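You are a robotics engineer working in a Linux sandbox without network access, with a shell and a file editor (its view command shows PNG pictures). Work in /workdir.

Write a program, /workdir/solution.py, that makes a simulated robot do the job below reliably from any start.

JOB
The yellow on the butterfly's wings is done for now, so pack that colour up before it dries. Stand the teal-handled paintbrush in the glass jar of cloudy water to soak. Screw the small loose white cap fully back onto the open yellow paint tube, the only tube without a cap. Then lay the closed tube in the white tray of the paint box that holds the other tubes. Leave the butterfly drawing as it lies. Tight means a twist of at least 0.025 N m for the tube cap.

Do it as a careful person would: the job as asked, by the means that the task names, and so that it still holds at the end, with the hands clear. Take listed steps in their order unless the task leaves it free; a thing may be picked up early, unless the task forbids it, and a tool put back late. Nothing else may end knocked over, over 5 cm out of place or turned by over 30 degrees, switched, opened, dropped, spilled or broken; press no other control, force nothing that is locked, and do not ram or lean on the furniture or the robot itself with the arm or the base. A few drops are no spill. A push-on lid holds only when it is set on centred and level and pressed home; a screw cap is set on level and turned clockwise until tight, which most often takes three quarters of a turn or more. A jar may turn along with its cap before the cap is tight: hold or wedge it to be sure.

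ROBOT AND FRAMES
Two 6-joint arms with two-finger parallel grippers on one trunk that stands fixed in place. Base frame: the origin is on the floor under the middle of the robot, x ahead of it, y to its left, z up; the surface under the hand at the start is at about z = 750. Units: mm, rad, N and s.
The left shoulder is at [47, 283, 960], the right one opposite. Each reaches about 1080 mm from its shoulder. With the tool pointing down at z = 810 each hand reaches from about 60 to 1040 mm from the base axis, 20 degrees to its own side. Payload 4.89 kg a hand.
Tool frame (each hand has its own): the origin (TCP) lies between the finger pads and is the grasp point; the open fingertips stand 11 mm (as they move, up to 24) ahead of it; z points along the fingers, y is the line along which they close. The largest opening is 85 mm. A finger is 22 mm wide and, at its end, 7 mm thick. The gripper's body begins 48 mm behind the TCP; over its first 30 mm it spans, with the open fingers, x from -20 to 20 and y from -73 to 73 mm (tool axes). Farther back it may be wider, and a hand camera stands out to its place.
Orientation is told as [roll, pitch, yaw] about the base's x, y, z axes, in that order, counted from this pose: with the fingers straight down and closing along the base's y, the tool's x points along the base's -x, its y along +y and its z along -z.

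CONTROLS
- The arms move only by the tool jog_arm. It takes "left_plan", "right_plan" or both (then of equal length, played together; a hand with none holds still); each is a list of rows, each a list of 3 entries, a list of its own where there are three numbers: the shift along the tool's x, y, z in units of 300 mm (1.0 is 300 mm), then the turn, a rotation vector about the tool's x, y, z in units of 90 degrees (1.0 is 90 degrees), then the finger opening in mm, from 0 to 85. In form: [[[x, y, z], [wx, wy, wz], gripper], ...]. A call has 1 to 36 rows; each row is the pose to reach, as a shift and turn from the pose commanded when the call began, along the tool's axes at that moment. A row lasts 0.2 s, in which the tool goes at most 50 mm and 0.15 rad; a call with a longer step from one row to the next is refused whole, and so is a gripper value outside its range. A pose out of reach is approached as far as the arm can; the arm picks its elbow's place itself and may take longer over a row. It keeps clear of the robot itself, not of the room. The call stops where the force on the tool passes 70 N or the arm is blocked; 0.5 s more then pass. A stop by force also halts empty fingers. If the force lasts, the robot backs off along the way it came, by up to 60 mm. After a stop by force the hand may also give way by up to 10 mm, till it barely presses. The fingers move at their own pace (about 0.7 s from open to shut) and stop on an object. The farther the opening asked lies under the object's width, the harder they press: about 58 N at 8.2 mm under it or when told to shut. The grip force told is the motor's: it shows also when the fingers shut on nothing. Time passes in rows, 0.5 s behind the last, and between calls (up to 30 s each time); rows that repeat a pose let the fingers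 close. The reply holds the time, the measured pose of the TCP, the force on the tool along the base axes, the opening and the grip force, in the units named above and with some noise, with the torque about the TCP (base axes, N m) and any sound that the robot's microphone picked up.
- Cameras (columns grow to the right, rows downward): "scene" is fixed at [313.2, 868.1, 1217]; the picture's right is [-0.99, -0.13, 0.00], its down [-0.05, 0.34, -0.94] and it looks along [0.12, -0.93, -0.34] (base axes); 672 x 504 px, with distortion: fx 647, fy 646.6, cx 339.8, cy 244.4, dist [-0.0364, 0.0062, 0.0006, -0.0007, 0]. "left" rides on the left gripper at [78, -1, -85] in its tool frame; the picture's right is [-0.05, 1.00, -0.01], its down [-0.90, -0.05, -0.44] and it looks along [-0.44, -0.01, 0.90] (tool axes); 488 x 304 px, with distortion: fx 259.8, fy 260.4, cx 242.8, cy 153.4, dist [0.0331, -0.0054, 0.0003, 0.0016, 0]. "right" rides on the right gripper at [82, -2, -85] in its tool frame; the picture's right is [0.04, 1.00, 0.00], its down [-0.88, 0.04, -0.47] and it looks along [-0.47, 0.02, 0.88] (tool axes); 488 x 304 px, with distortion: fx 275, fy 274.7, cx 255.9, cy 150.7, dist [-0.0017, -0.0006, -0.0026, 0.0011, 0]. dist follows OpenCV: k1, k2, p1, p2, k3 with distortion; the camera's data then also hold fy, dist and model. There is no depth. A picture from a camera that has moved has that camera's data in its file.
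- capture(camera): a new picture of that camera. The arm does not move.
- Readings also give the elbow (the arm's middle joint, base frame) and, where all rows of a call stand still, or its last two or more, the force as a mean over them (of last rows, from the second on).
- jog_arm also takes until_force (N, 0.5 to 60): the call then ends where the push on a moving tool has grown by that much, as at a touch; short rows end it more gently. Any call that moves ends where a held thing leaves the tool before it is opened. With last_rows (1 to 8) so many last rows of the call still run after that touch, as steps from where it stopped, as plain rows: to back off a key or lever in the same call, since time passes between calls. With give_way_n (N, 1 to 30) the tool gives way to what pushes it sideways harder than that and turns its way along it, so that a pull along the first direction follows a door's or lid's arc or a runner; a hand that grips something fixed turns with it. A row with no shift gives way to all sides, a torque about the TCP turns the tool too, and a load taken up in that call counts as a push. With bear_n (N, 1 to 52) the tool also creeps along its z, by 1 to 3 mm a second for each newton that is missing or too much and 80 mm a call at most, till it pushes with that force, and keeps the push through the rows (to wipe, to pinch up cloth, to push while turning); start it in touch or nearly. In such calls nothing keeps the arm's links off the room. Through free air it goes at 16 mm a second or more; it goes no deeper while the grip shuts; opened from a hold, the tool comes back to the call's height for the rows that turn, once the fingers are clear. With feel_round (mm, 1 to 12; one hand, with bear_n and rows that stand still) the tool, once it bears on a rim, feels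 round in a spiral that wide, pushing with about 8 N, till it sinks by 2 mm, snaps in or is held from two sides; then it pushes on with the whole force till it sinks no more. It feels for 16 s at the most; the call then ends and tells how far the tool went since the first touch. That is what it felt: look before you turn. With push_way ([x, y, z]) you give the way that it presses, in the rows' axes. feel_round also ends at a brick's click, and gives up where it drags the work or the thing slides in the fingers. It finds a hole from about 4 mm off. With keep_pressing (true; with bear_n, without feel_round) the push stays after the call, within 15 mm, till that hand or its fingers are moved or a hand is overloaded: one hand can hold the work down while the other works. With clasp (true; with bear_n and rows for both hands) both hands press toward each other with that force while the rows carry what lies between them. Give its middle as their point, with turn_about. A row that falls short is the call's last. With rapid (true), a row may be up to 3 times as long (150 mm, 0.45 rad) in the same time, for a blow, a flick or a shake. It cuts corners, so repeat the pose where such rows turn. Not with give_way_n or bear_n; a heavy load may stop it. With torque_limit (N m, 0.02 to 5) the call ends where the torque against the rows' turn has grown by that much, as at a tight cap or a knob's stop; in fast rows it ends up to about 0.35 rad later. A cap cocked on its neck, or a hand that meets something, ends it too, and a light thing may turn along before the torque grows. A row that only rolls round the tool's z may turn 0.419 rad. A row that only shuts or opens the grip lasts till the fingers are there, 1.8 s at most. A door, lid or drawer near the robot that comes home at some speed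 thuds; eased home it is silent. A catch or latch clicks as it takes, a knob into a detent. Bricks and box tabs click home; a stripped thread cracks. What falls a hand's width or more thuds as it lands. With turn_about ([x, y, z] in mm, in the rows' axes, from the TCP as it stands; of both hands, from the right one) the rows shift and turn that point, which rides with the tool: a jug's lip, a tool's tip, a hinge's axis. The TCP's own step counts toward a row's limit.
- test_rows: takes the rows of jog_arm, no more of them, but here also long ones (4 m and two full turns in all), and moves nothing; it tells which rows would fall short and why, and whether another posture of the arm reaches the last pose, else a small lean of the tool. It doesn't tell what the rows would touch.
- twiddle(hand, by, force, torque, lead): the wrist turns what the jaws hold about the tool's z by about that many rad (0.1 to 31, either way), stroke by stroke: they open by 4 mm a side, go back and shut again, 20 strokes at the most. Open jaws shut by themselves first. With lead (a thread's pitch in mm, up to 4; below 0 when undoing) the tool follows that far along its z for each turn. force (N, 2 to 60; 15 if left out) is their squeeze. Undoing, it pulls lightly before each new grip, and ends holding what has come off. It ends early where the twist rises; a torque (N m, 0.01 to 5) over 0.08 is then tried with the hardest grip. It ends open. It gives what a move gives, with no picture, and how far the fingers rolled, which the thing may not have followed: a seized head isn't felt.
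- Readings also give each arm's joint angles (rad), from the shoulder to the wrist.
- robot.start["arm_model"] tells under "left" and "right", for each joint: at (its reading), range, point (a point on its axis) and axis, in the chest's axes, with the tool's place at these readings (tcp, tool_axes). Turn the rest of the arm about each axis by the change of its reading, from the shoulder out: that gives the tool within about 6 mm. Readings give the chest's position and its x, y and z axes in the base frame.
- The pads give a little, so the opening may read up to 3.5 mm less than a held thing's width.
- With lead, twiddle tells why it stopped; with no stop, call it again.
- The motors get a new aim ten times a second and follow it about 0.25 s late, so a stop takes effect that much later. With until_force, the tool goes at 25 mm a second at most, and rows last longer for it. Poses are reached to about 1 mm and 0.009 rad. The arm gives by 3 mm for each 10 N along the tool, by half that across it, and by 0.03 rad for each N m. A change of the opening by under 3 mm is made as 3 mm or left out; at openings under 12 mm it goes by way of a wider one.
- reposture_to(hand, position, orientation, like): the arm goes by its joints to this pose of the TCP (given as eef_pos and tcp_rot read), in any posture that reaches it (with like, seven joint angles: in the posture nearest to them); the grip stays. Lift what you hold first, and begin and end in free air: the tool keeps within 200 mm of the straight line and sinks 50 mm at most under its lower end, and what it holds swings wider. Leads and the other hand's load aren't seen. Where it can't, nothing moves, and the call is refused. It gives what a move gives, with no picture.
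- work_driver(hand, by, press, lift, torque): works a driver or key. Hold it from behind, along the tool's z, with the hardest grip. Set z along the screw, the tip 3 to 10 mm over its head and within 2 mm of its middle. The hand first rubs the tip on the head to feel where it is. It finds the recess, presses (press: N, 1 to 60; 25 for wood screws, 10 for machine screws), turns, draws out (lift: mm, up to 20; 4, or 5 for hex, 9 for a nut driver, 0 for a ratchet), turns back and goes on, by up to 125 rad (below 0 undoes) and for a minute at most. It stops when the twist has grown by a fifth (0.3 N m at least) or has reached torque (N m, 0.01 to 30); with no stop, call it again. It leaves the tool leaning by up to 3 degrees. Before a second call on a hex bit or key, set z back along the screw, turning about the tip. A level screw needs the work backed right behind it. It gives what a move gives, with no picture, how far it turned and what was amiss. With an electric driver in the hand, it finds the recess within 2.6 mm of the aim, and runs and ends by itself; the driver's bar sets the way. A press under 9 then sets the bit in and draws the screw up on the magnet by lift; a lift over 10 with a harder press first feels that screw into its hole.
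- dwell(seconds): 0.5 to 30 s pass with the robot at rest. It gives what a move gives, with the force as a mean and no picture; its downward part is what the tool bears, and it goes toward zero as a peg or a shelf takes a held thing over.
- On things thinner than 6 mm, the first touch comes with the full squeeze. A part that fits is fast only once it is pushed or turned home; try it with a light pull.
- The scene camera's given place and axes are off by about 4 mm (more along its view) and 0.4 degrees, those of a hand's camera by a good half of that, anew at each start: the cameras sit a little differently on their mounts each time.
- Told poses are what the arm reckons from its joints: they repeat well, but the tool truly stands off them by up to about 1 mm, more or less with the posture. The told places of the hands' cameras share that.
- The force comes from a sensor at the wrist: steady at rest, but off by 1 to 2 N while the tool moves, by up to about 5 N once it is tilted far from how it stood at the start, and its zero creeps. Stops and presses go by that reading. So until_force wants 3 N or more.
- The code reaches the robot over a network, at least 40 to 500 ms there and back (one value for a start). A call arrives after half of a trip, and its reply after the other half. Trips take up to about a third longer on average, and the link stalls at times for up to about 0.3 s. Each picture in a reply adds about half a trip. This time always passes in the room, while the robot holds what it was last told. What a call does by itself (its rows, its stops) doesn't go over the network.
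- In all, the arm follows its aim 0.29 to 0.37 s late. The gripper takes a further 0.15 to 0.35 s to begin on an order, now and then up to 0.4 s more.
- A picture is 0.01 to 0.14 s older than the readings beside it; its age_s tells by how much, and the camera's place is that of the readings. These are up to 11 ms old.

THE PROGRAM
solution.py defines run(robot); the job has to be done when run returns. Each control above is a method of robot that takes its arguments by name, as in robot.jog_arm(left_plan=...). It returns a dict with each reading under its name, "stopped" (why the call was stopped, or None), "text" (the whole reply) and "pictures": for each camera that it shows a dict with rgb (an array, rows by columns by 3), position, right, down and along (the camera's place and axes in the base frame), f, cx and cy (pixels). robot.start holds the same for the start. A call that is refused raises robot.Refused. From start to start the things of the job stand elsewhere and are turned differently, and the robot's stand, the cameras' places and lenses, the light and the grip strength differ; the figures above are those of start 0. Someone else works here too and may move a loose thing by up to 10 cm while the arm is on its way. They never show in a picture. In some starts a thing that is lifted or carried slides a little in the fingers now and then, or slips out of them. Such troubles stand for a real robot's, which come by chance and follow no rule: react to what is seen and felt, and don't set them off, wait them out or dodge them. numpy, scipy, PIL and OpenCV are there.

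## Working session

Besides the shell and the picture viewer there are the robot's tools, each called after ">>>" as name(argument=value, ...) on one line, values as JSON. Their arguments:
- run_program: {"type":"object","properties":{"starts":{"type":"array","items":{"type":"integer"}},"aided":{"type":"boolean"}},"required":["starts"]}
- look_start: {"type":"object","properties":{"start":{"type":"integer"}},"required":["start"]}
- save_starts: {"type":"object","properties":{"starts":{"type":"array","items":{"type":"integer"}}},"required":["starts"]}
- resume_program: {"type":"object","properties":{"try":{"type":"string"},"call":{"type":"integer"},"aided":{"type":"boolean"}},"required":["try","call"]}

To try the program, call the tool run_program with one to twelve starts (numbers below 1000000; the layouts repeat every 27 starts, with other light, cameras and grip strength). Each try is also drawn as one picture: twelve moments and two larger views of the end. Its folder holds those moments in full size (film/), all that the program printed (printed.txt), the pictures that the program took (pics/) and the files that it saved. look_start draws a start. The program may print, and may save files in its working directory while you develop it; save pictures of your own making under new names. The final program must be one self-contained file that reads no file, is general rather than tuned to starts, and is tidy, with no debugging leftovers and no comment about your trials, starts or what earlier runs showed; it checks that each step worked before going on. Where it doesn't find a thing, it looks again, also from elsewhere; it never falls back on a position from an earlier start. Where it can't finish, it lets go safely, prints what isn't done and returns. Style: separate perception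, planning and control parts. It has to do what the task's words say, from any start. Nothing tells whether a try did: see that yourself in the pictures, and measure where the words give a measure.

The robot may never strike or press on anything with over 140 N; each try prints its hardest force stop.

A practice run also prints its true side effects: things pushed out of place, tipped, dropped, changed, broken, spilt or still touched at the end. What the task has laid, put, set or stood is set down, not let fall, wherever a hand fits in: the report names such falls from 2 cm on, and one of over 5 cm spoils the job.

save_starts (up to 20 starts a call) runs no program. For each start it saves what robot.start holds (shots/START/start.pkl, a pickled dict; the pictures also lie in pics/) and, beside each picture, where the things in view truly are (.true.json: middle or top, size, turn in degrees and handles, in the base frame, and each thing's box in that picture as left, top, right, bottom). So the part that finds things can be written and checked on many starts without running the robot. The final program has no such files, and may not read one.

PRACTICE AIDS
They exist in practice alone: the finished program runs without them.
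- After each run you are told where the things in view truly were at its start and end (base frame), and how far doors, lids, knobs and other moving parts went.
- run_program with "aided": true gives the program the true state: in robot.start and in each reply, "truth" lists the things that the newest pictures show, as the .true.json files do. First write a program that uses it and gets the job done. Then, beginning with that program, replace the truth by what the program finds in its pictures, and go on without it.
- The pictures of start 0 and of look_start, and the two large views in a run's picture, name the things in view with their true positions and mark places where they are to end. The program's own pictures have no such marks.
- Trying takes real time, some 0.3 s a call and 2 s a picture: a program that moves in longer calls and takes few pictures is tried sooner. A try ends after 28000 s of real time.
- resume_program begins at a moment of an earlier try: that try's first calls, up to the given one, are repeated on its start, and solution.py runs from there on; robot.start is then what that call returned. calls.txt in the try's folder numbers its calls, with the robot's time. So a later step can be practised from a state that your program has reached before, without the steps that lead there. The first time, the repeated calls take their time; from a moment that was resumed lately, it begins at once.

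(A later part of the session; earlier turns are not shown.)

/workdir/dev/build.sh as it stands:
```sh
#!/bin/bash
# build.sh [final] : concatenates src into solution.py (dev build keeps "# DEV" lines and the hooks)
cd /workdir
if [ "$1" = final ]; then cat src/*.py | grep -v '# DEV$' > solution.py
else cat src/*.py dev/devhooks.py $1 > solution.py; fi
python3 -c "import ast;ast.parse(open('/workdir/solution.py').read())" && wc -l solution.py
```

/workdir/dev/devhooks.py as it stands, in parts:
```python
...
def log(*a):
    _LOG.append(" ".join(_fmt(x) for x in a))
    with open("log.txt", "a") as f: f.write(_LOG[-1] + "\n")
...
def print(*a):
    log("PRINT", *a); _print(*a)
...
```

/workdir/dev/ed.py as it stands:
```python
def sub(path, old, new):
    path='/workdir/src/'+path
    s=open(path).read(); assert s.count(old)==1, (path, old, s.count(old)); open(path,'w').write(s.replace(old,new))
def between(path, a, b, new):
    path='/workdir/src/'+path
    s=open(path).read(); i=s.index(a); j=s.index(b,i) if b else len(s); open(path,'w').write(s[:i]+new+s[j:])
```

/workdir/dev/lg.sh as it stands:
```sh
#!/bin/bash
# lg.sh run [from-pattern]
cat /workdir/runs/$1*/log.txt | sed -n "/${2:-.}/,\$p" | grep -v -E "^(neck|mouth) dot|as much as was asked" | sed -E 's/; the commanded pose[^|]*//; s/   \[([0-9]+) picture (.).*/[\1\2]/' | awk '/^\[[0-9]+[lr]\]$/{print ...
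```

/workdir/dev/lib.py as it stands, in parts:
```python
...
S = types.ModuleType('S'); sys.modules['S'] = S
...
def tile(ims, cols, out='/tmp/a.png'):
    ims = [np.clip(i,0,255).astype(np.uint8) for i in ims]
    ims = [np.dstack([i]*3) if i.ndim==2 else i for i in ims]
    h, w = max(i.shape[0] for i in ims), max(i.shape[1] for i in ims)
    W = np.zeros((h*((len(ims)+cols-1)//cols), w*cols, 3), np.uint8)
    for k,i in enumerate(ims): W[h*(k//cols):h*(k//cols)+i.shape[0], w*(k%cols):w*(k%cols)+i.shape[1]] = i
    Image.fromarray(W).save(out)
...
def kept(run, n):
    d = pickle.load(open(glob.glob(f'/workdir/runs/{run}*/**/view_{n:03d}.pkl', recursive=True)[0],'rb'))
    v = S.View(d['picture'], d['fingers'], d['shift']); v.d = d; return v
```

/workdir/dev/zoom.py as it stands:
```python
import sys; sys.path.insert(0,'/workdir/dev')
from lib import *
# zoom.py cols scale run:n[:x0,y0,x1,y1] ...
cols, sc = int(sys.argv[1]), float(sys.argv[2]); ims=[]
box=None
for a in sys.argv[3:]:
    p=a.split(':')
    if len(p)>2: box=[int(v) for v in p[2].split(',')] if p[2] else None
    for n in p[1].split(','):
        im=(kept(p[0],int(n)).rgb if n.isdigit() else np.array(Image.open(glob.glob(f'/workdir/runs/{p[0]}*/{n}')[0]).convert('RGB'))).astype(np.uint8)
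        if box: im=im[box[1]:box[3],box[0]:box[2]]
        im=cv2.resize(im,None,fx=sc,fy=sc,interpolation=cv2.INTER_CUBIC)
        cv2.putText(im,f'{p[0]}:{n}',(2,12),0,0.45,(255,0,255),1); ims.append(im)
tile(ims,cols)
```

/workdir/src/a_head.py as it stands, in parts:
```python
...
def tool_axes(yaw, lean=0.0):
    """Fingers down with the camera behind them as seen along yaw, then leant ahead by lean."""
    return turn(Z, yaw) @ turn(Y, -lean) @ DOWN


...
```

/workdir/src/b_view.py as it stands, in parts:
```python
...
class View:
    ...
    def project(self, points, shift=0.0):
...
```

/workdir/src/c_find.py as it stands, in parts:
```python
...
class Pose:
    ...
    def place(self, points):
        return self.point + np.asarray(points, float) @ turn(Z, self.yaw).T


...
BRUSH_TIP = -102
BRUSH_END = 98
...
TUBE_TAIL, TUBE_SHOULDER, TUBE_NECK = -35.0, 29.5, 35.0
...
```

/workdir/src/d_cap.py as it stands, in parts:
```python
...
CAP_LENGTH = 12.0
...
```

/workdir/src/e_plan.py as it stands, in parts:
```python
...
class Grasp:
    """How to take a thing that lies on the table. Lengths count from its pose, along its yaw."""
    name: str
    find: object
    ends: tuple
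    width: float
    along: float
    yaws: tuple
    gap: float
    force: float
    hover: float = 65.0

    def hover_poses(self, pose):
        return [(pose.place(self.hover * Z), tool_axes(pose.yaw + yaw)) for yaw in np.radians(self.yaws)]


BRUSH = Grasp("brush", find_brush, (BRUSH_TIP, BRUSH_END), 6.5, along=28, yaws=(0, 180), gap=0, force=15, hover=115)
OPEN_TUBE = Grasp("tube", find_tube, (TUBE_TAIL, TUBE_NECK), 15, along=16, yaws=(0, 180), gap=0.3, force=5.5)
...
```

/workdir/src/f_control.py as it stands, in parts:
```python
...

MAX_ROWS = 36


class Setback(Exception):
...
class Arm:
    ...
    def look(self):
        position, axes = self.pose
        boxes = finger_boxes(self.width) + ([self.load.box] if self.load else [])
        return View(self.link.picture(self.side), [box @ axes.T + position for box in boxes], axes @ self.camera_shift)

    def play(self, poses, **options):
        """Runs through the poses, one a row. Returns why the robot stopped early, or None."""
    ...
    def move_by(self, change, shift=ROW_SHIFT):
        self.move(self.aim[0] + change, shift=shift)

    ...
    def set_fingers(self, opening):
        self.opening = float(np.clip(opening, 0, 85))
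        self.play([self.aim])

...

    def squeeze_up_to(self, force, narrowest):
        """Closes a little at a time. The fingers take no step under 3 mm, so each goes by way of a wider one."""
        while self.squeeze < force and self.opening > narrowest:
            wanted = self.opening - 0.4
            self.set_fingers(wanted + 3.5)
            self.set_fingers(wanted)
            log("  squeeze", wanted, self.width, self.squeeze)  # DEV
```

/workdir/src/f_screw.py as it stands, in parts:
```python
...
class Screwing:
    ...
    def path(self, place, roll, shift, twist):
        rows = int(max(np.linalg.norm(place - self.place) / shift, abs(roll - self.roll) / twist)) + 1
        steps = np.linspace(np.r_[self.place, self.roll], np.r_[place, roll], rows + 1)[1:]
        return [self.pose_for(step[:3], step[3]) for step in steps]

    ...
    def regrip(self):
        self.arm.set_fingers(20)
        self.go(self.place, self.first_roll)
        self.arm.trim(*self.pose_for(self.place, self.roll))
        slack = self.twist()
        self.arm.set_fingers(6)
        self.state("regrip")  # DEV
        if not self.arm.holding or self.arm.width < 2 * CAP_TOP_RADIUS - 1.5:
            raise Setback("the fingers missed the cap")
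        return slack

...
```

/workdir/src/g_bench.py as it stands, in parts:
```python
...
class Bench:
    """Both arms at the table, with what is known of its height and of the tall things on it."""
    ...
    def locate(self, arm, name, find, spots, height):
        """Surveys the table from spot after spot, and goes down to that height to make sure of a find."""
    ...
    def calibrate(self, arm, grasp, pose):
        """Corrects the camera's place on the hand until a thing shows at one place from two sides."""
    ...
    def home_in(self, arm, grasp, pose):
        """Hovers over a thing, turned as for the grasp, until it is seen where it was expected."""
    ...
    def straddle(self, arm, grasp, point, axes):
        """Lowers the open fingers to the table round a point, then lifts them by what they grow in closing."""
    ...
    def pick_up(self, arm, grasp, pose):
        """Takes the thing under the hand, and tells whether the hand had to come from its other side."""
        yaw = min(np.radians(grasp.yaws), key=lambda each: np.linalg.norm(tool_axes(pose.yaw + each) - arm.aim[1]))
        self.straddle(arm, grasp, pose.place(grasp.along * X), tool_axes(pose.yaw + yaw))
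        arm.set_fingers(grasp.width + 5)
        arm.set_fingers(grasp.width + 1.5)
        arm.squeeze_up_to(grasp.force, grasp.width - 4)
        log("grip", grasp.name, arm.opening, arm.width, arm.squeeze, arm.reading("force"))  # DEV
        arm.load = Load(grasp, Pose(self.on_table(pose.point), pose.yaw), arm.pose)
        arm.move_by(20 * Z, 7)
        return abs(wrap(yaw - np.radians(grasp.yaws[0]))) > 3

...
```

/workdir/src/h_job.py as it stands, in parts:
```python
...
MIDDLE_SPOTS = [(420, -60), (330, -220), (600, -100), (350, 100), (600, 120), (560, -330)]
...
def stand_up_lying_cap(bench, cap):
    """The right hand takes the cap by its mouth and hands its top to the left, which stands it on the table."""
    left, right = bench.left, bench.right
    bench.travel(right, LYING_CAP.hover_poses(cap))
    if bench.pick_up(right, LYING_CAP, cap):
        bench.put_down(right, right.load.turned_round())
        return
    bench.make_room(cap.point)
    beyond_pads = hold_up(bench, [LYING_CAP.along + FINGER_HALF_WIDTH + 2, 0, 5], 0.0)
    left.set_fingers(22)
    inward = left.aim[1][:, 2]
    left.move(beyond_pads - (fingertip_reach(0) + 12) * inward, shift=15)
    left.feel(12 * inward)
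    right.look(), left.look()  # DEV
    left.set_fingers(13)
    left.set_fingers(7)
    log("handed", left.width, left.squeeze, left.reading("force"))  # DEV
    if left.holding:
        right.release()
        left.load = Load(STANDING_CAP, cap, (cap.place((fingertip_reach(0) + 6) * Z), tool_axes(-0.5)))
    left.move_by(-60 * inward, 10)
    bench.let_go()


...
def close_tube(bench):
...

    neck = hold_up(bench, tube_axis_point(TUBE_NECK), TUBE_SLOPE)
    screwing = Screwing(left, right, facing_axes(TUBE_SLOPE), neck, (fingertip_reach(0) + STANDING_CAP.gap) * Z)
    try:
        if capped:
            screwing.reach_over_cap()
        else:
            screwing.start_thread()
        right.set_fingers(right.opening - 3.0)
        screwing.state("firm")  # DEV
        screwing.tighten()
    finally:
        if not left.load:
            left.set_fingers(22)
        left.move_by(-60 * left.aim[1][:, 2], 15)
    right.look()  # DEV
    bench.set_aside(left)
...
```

```bash
cd /workdir && ls runs/017_start5/film | tail -4; dev/lg.sh 017_start5 | tail -32 | cut -c1-150
```

```text
08_668s.png
09_827s.png
10_971s.png
11_1161s.png
[463r]close cap None
survey cap <[309.8, 201.6, 750.2] 0.0d s=0.44>
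[465r]close cap None
[467r]survey cap <[544.0, -136.9, 750.2] 0.0d s=0.51>
[469r]close cap <[544.7, -137.4, 750.2] 0.0d s=0.66>
[471r]again tube <[489.0, -68.0, 750.2] -3.8d s=1.24>
touch True 750.56 750.16
  squeeze 16.10 16.40 0.20
  squeeze 15.70 15.90 1.80
  squeeze 15.30 16.40 1.30
  squeeze 14.90 14.00 48.40
grip tube 14.90 14.00 48.40 [0.0, 0.4, -0.3]
   [488 t=1008.0] stopped in row 1 (right hand): the held thing left the tool| w 25.20 15.90 f 0.00 5.00
[492l]again cap <[543.0, -137.0, 750.6] 0.0d s=0.79>
[494l]again cap <[542.5, -137.0, 750.6] 0.0d s=0.46>
camera shift [0.86, 4.33, 0.0]
[496l]again cap <[542.3, -137.2, 750.6] 0.0d s=0.47>
touch True 750.36 750.56
  squeeze 11.60 11.20 0.10
  squeeze 11.20 11.20 0.00
  squeeze 10.80 11.20 0.10
  squeeze 10.40 10.80 1.10
  squeeze 10.00 10.80 5.00
   [517 t=1066.7] stopped in row 1 (left hand): the held thing left the tool| w 12.40 15.90 f 1.90 4.00
  squeeze 9.60 12.40 1.90
  squeeze 9.20 10.80 56.00
grip cap 9.20 10.80 56.00 [-0.6, -0.3, 0.5]
[525r][527r][529r][532l][534l][536l][538l]neck [-0.6, 2.12, -3.94] [-0.06, 0.59, -0.01] [-0.03, 0.07, 0.12, 0.19, 0.12, -0.27, -0.17, 0.01]
PRINT Setback: the neck or the cap's mouth does not show.
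put down [542.7, -137.7, 27.44] [0.0, -0.3, 1.5]
put down [506.4, -69.8, 27.14] [0.5, 0.5, -0.9]
PRINT Not done: the tube is not closed, and not in its tray.
```

```bash
cd /workdir && python3 dev/zoom.py 3 2 017_start5:471,492,494,496,525,532:120,60,370,260; sed -n '/^48[5-9] /p;/^49[01] /p' runs/017_start5/trace.txt | sed -E 's/L \[.* R /R /' | cut -c1-120
```

```text
485 t=1003.5 ['right_plan'] R [505.8, -69.6, 774.5] F[0.7, 0.1, -1.1] w16.4 g1.3 
486 t=1005.3 ['right_plan'] R [505.8, -69.5, 774.5] F[0.5, 0.1, -1.3] w19.2 g0.1 
487 t=1007.1 ['right_plan'] R [505.8, -69.5, 774.5] F[0.0, 0.4, -0.3] w14.0 g48.4 
488 t=1008.0 ['right_plan'] R [505.6, -69.6, 779.5] F[0.5, 0.0, -2.1] w15.9 g5.0 stopped in row 1 (right hand): the held
489 t=1009.8 ['right_plan'] R [504.9, -69.1, 794.9] F[0.5, 0.1, -2.4] w15.9 g3.8 
490 t=1013.8 ['right_plan'] R [449.6, -327.5, 825.4] F[0.6, 0.1, -1.2] w15.9 g3.8 
491 t=1018.7 ['left_plan'] R [449.6, -327.5, 825.4] F[0.9, 0.1, -1.3] w15.9 g3.8 
```

View /tmp/a.png

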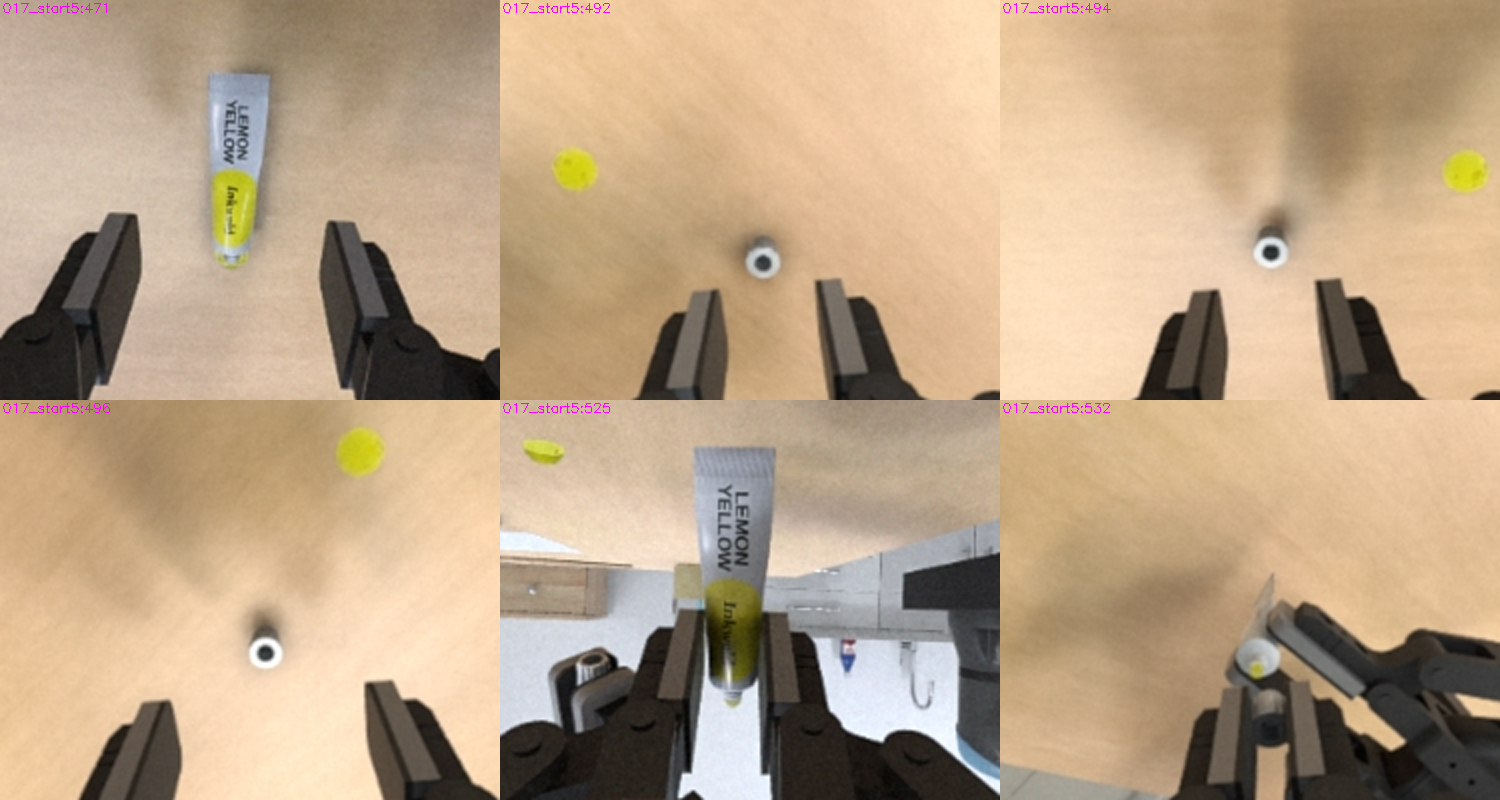

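```bash
cd /workdir
for s in 2 4 7; do grep -B1 "^again tube" runs/017_start$s/log.txt | grep picture | tail -1;  grep -B1 "^survey tube" runs/017_start$s/log.txt | grep picture | tail -1; done
cat > /tmp/exp.py <<'E'
def run(robot):
    bench = Bench(robot); arm = bench.right
    tube = bench.locate(arm, "tube", find_tube, MIDDLE_SPOTS, 65)
    bench.calibrate(arm, OPEN_TUBE, tube)
    pose = bench.home_in(arm, OPEN_TUBE, tube)
    bench.straddle(arm, OPEN_TUBE, pose.place(16 * X), tool_axes(pose.yaw))
    for b in (16.1, 15.8, 15.6, 15.4):
        for more in (3.3, 6, 14):
            out = []
            for _ in range(3 if b > 16 else 6):
                arm.set_fingers(b + more); arm.opening = b
                st = arm.play([arm.aim] * 8)
                out.append(f"{arm.width}/{arm.squeeze:.1f}{'E' if st else ''}")
            log("PAIR", b, more, " ".join(out))
    arm.set_fingers(30); arm.move_by(40 * Z); arm.look()
E
dev/build.sh /tmp/exp.py
```

```text
   [598 picture right]
   [583 picture right]
   [587 picture right]
   [574 picture right]
   [607 picture right]
   [592 picture right]
1466 solution.py
```

>>> run_program(starts=[5,2], aided=true)

```text
start 5: the program ran to its end; ended at 314 s after 142 calls; force stops 0; side effects: none; picture: runs/019_start5/film.png
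truly, at the start (base frame, mm): teal paintbrush middle [571.0, 176.0, 753.0], turned 177.0 degrees; water jar middle [504.0, 404.0, 796.0], turned 39.0 degrees; lemon yellow paint tube middle [489.0, -66.0, 755.0], turned -96.0 degrees; moulded tube tray middle [858.0, -414.0, 757.0], turned -97.0 degrees; butterfly drawing middle [808.0, -175.0, 750.0], its own corners [[673.0, -52.0, 751.0], [647.0, -261.0, 751.0], [942.0, -297.0, 751.0], [968.0, -89.0, 751.0]], 100% lying open; tube cap middle [504.0, -166.0, 756.0], turned -138.0 degrees; eraser middle [637.0, 89.0, 755.0], turned -105.0 degrees; colour test sheet middle [740.0, 235.0, 750.0], its own corners [[636.0, 310.0, 751.0], [635.0, 162.0, 751.0], [845.0, 160.0, 751.0], [846.0, 308.0, 751.0]], 100% lying open; paint-stained palette middle [666.0, -400.0, 759.0], turned -139.0 degrees; tube cap middle [792.0, -333.0, 759.0], turned 83.0 degrees; tube cap middle [789.0, -350.0, 759.0], turned 83.0 degrees; tube cap middle [786.0, -367.0, 759.0], turned 83.0 degrees; tube cap middle [785.0, -384.0, 759.0], turned 83.0 degrees; crimson lake paint tube middle [828.0, -338.0, 759.0], turned 83.0 degrees; scarlet lake paint tube middle [825.0, -355.0, 759.0], turned 83.0 degrees; tube cap middle [782.0, -401.0, 759.0], turned 83.0 degrees
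truly, at the end (base frame, mm): teal paintbrush middle [571.0, 176.0, 753.0], turned 177.0 degrees; water jar middle [504.0, 404.0, 796.0], turned 39.0 degrees; lemon yellow paint tube middle [489.0, -67.0, 755.0], turned -94.0 degrees; moulded tube tray middle [858.0, -414.0, 757.0], turned -97.0 degrees; butterfly drawing middle [808.0, -175.0, 750.0], its own corners [[673.0, -52.0, 751.0], [647.0, -261.0, 751.0], [942.0, -297.0, 751.0], [968.0, -89.0, 751.0]], 100% lying open; tube cap middle [504.0, -166.0, 756.0], turned -138.0 degrees; eraser middle [637.0, 89.0, 755.0], turned -105.0 degrees; sketching pencil middle [752.0, 43.0, 754.0], turned -102.0 degrees; colour test sheet middle [740.0, 235.0, 750.0], its own corners [[636.0, 310.0, 751.0], [635.0, 162.0, 751.0], [845.0, 160.0, 751.0], [846.0, 308.0, 751.0]], 100% lying open; paint-stained palette middle [666.0, -400.0, 759.0], turned -139.0 degrees; crimson lake paint tube middle [828.0, -338.0, 759.0], turned 83.0 degrees; ruler middle [777.0, 429.0, 752.0], turned -14.0 degrees; scarlet lake paint tube middle [825.0, -355.0, 759.0], turned 83.0 degrees; burnt sienna paint tube middle [822.0, -372.0, 759.0], turned 83.0 degrees

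start 2: the program ran to its end; ended at 348 s after 145 calls; force stops 0; side effects: none; picture: runs/019_start2/film.png
truly, at the start (base frame, mm): teal paintbrush middle [491.0, 249.0, 754.0], turned 3.0 degrees; water jar middle [365.0, 330.0, 797.0], turned 100.0 degrees; lemon yellow paint tube middle [452.0, -3.0, 756.0], turned -89.0 degrees; moulded tube tray middle [868.0, -293.0, 758.0], turned -89.0 degrees; butterfly drawing middle [783.0, -64.0, 751.0], its own corners [[632.0, 38.0, 752.0], [637.0, -172.0, 752.0], [934.0, -166.0, 752.0], [929.0, 44.0, 752.0]], 100% lying open; tube cap middle [458.0, -102.0, 757.0], turned -45.0 degrees; paint-stained palette middle [677.0, -315.0, 759.0], turned -63.0 degrees; tube cap middle [791.0, -223.0, 760.0], turned 91.0 degrees; tube cap middle [790.0, -240.0, 760.0], turned 91.0 degrees; tube cap middle [790.0, -257.0, 760.0], turned 91.0 degrees; eraser middle [543.0, 175.0, 756.0], turned -64.0 degrees; tube cap middle [791.0, -274.0, 760.0], turned 91.0 degrees; tube cap middle [791.0, -291.0, 760.0], turned 91.0 degrees; crimson lake paint tube middle [827.0, -222.0, 760.0], turned 91.0 degrees; scarlet lake paint tube middle [826.0, -239.0, 760.0], turned 91.0 degrees; tube cap middle [792.0, -308.0, 760.0], turned 91.0 degrees
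truly, at the end (base frame, mm): teal paintbrush middle [491.0, 249.0, 754.0], turned 3.0 degrees; water jar middle [365.0, 330.0, 797.0], turned 100.0 degrees; lemon yellow paint tube middle [452.0, -3.0, 756.0], turned -91.0 degrees; moulded tube tray middle [868.0, -293.0, 758.0], turned -89.0 degrees; butterfly drawing middle [783.0, -64.0, 751.0], its own corners [[632.0, 38.0, 752.0], [637.0, -172.0, 752.0], [934.0, -166.0, 752.0], [929.0, 44.0, 752.0]], 100% lying open; tube cap middle [458.0, -102.0, 757.0], turned -45.0 degrees; eraser middle [543.0, 175.0, 756.0], turned -64.0 degrees; sketching pencil middle [697.0, 144.0, 754.0], turned -93.0 degrees; paint-stained palette middle [677.0, -315.0, 759.0], turned -63.0 degrees; colour test sheet middle [658.0, 332.0, 751.0], its own corners [[544.0, 392.0, 752.0], [564.0, 245.0, 752.0], [772.0, 273.0, 752.0], [752.0, 420.0, 752.0]], 100% lying open; tube cap middle [791.0, -223.0, 760.0], turned 91.0 degrees; tube cap middle [790.0, -240.0, 760.0], turned 91.0 degrees; tube cap middle [790.0, -257.0, 760.0], turned 91.0 degrees; crimson lake paint tube middle [827.0, -222.0, 760.0], turned 91.0 degrees; tube cap middle [791.0, -274.0, 760.0], turned 91.0 degrees; scarlet lake paint tube middle [826.0, -239.0, 760.0], turned 91.0 degrees
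```

```bash
cd /workdir && grep -h -E "PAIR" runs/019*/log.txt; tail -qn1 runs/019*/log.txt
```

```text
PAIR 16.10 3.30 16.4/0.7 16.4/0.7 16.4/0.1
PAIR 16.10 6 16.4/0.2 16.4/2.0 16.4/2.0
PAIR 16.10 14 16.4/1.9 16.4/1.2 16.4/1.0
PAIR 15.80 3.30 16.0/2.6 16.4/1.4 16.4/0.6 16.4/0.6 16.4/0.6 16.4/0.4
PAIR 15.80 6 16.4/0.3 16.0/2.5 16.4/2.3 16.4/1.6 16.4/1.1 16.4/0.6
PAIR 15.80 14 16.4/0.7 16.0/3.1 16.4/2.1 16.4/2.4 16.4/1.7 16.4/0.6
PAIR 15.60 3.30 16.0/2.8 16.4/1.9 16.4/1.6 16.4/0.9 16.0/3.4 16.0/2.0
PAIR 15.60 6 16.4/1.4 16.4/1.1 16.4/0.5 16.0/3.0 16.0/2.8 16.4/1.7
PAIR 15.60 14 16.4/0.9 16.0/3.3 16.0/1.2 16.4/1.5 16.4/0.3 16.0/2.9
PAIR 15.40 3.30 16.4/2.6 16.0/4.5 16.0/3.0 16.4/1.9 16.4/1.6 16.0/4.5
PAIR 15.40 6 16.0/2.6 16.4/2.0 16.0/4.2 16.0/2.8 16.4/1.6 16.4/2.0
PAIR 15.40 14 16.0/3.6 16.4/2.3 16.4/1.7 16.0/3.8 16.0/3.2 16.4/2.3
PAIR 16.10 3.30 16.4/0.1 16.4/0.5 16.4/0.4
PAIR 16.10 6 16.4/0.3 16.4/0.0 16.4/0.1
PAIR 16.10 14 16.4/0.1 16.4/0.2 16.4/0.0
PAIR 15.80 3.30 16.4/2.4 16.4/1.0 16.4/1.0 16.4/0.2 16.4/2.5 16.4/0.9
PAIR 15.80 6 16.4/0.4 16.4/0.7 16.4/2.3 16.4/1.1 16.4/1.0 16.4/0.9
PAIR 15.80 14 16.4/3.0 16.4/1.5 16.4/1.2 16.4/0.8 16.4/2.9 16.4/1.7
PAIR 15.60 3.30 16.4/0.4 15.9/3.2 16.4/1.8 16.4/0.7 15.9/2.6 16.4/2.0
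PAIR 15.60 6 16.4/1.0 15.9/3.1 16.4/2.1 16.4/0.9 15.9/2.6 16.4/1.6
PAIR 15.60 14 16.4/1.3 15.9/2.8 16.4/1.4 16.4/0.5 15.9/3.2 16.4/1.2
PAIR 15.40 3.30 15.9/3.3 16.4/2.1 15.9/3.6 16.4/2.2 15.9/3.7 16.4/2.4
PAIR 15.40 6 15.9/3.2 16.4/2.3 15.9/3.2 16.4/1.9 15.9/2.9 16.4/2.6
PAIR 15.40 14 15.9/3.8 16.4/2.0 15.9/3.3 16.4/2.0 15.9/3.7 16.4/1.5
   [145 picture right]
   [142 picture right]
```

```bash
cd /workdir && python3 dev/zoom.py 5 1.6 017_start2:598:150,70,340,240 017_start4:587 017_start7:607 019_start2:145 019_start5:142; for s in 2 4 7; do awk '{for(i=1;i<=NF;i++) if($i ~ /^g[0-9]/) g=substr($i,2)} {t=substr($2,3)} g+0>9 && pg+0>9 {d[int(g)]+=t-pt} {pt=t; pg=g} END{for(k in d) printf "%s N: %d s; ", k, d[k]; print ""}' runs/017_start$s/trace.txt; done
```

```text
9 N: 36 s; 10 N: 202 s; 11 N: 198 s; 12 N: 14 s; 
9 N: 11 s; 10 N: 152 s; 11 N: 77 s; 13 N: 64 s; 14 N: 11 s; 
9 N: 153 s; 10 N: 190 s; 11 N: 8 s; 
```

View /tmp/a.png

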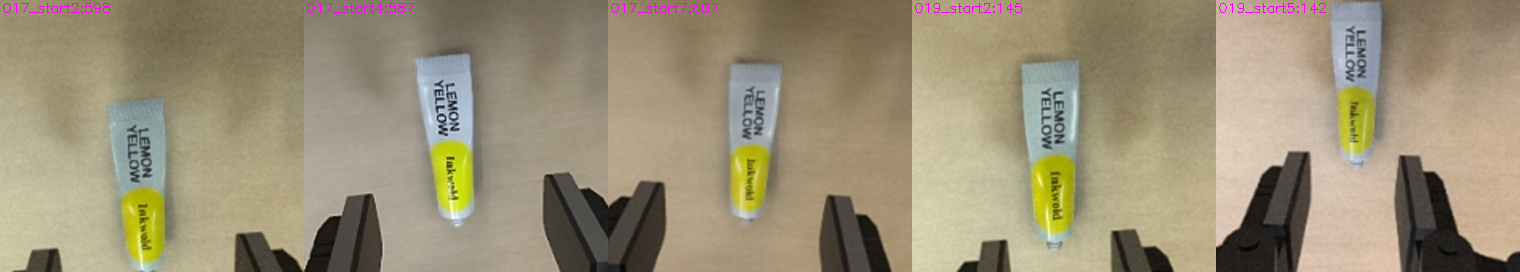

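```bash
cd /workdir && python3 - <<'E'
import sys; sys.path.insert(0,'dev')
from ed import *
between('f_control.py','    def squeeze_up_to',None,'''    def close_firmly(self, width):
        """An opening asked only a little under a thing's width makes the fingers hunt and grip anew."""
        self.set_fingers(width - 4)

    def close_softly(self, width):
        """Closes a little at a time. The fingers take no step under 3 mm, so each goes by way of a wider one."""
        wanted = width + 1
        for _ in range(16):
            self.set_fingers(wanted + 3.5)
            self.set_fingers(wanted)
            log("  squeeze", wanted, self.width, self.squeeze)  # DEV
            if SOFT_SQUEEZE[0] < self.squeeze < SOFT_SQUEEZE[1]:
                self.set_fingers(max(wanted, self.width - 0.7))
                return
            wanted = wanted + 0.4 if self.squeeze > SOFT_SQUEEZE[0] else max(wanted - 0.4, self.width - 1.3)


''')
sub('f_control.py','MAX_ROWS = 36\n','MAX_ROWS = 36\nSOFT_SQUEEZE = (4.4, 15.0)\n')
sub('g_bench.py','''        arm.set_fingers(grasp.width + 5)
        arm.set_fingers(grasp.width + 1.5)
        arm.squeeze_up_to(grasp.force, grasp.width - 4)
''','''        if grasp.soft:
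            arm.close_softly(grasp.width)
        else:
            arm.close_firmly(grasp.width)
''')
sub('e_plan.py','    force: float\n','    soft: bool = False\n')
between('e_plan.py','BRUSH = Grasp','LYING_CAP','''BRUSH = Grasp("brush", find_brush, (BRUSH_TIP, BRUSH_END), 6.8, along=20, yaws=(0, 180), gap=0, hover=115)
OPEN_TUBE = Grasp("tube", find_tube, (TUBE_TAIL, TUBE_NECK), 15.5, along=16, yaws=(0, 180), gap=0.3, soft=True)
CLOSED_TUBE = replace(OPEN_TUBE, ends=(TUBE_TAIL, TUBE_SHOULDER + CAP_LENGTH), yaws=(180, 0), gap=1.5)
STANDING_CAP = Grasp("cap", find_cap, (-6, 6), 10.0, along=0, yaws=(-45, 0, -90, 45), gap=2.5)
''')
sub('f_screw.py','self.arm.set_fingers(6)','self.arm.close_firmly(STANDING_CAP.width)')
sub('h_job.py','''    left.set_fingers(13)
    left.set_fingers(7)
''','''    left.close_firmly(STANDING_CAP.width)
''')
sub('h_job.py','right.set_fingers(right.opening - 3.0)','right.close_firmly(OPEN_TUBE.width)')
E
cat > dev/views.py <<'E'
import re, glob
def views(pattern, runs='*'):
    """(run, n, line) for each picture followed by a log line that matches."""
    out=[]
    for f in sorted(glob.glob(f'/workdir/runs/{runs}/log.txt')):
        n=None
        for l in open(f):
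            m=re.match(r'   \[(\d+) picture',l)
            if m: n=int(m[1])
            elif re.match(pattern,l) and n: out.append((f.split('/')[-2],n,l.strip())); n=None
    return out
def sightings(runs='*'):
    out=[]
    for f in sorted(glob.glob(f'/workdir/runs/{runs}/log.txt')):
        seq=re.findall(r'\[(\d+) picture (.)',open(f).read()); s=''.join(c for _,c in seq)
        for m in re.finditer('rrrlll',s):
            ns=[int(n) for n,_ in seq[m.start():m.start()+7]]
            if ns[1]-ns[0]==2 and ns[2]-ns[1]==2 and ns[3]-ns[2]==3: out.append((f.split('/')[-2],ns))
    return out
E
python3 - <<'E'
import sys; sys.path.insert(0,'/workdir/dev')
from lib import *
from views import *
ims=[]
for r,n,l in views(r'(close|again) cap <','017*'):
    p=np.array(eval(l[l.index('['):l.index(']')+1])); v=kept(r,n); c=v.project(p+6*S.Z).round().astype(int)
    im=cv2.resize(cv2.getRectSubPix(v.rgb,(40,40),tuple(map(float,c))),None,fx=2.4,fy=2.4,interpolation=cv2.INTER_CUBIC).clip(0,255).astype(np.uint8)
    cv2.putText(im,f'{r[-1]}:{n}',(1,9),0,0.33,(255,0,255),1); ims.append(im)
tile(ims,16); print(len(ims))
ims=[]
for r,ns in sightings('01[67]*'):
    print(r,ns)
    for n in ns[:3]:
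        v=kept(r,n); im=cv2.resize(v.rgb[180:240,135:205],None,fx=2.4,fy=2.4,interpolation=cv2.INTER_CUBIC).clip(0,255).astype(np.uint8)
        cv2.putText(im,f'{r[2]}_{r[-1]}:{n}',(1,9),0,0.33,(255,0,255),1); ims.append(im)
tile(ims,9,'/tmp/b.png')
E
```

```text
102
016_start0 [86, 88, 90, 93, 95, 97, 99]
016_start2 [84, 86, 88, 91, 93, 95, 97]
016_start6 [84, 86, 88, 91, 93, 95, 97]
017_start2 [276, 278, 280, 283, 285, 287, 289]
017_start2 [385, 387, 389, 392, 394, 396, 398]
017_start2 [478, 480, 482, 485, 487, 489, 491]
017_start2 [654, 656, 658, 661, 663, 665, 667]
017_start4 [197, 199, 201, 204, 206, 208, 210]
017_start4 [365, 367, 369, 372, 374, 376, 378]
017_start4 [544, 546, 548, 551, 553, 555, 557]
017_start4 [647, 649, 651, 654, 656, 658, 660]
017_start5 [420, 422, 424, 427, 429, 431, 433]
017_start5 [525, 527, 529, 532, 534, 536, 538]
017_start7 [116, 118, 120, 123, 125, 127, 141]
017_start7 [363, 365, 367, 370, 372, 374, 376]
017_start7 [461, 463, 465, 468, 470, 472, 474]
017_start7 [562, 564, 566, 569, 571, 573, 575]
017_start7 [681, 683, 685, 688, 690, 692, 694]
```

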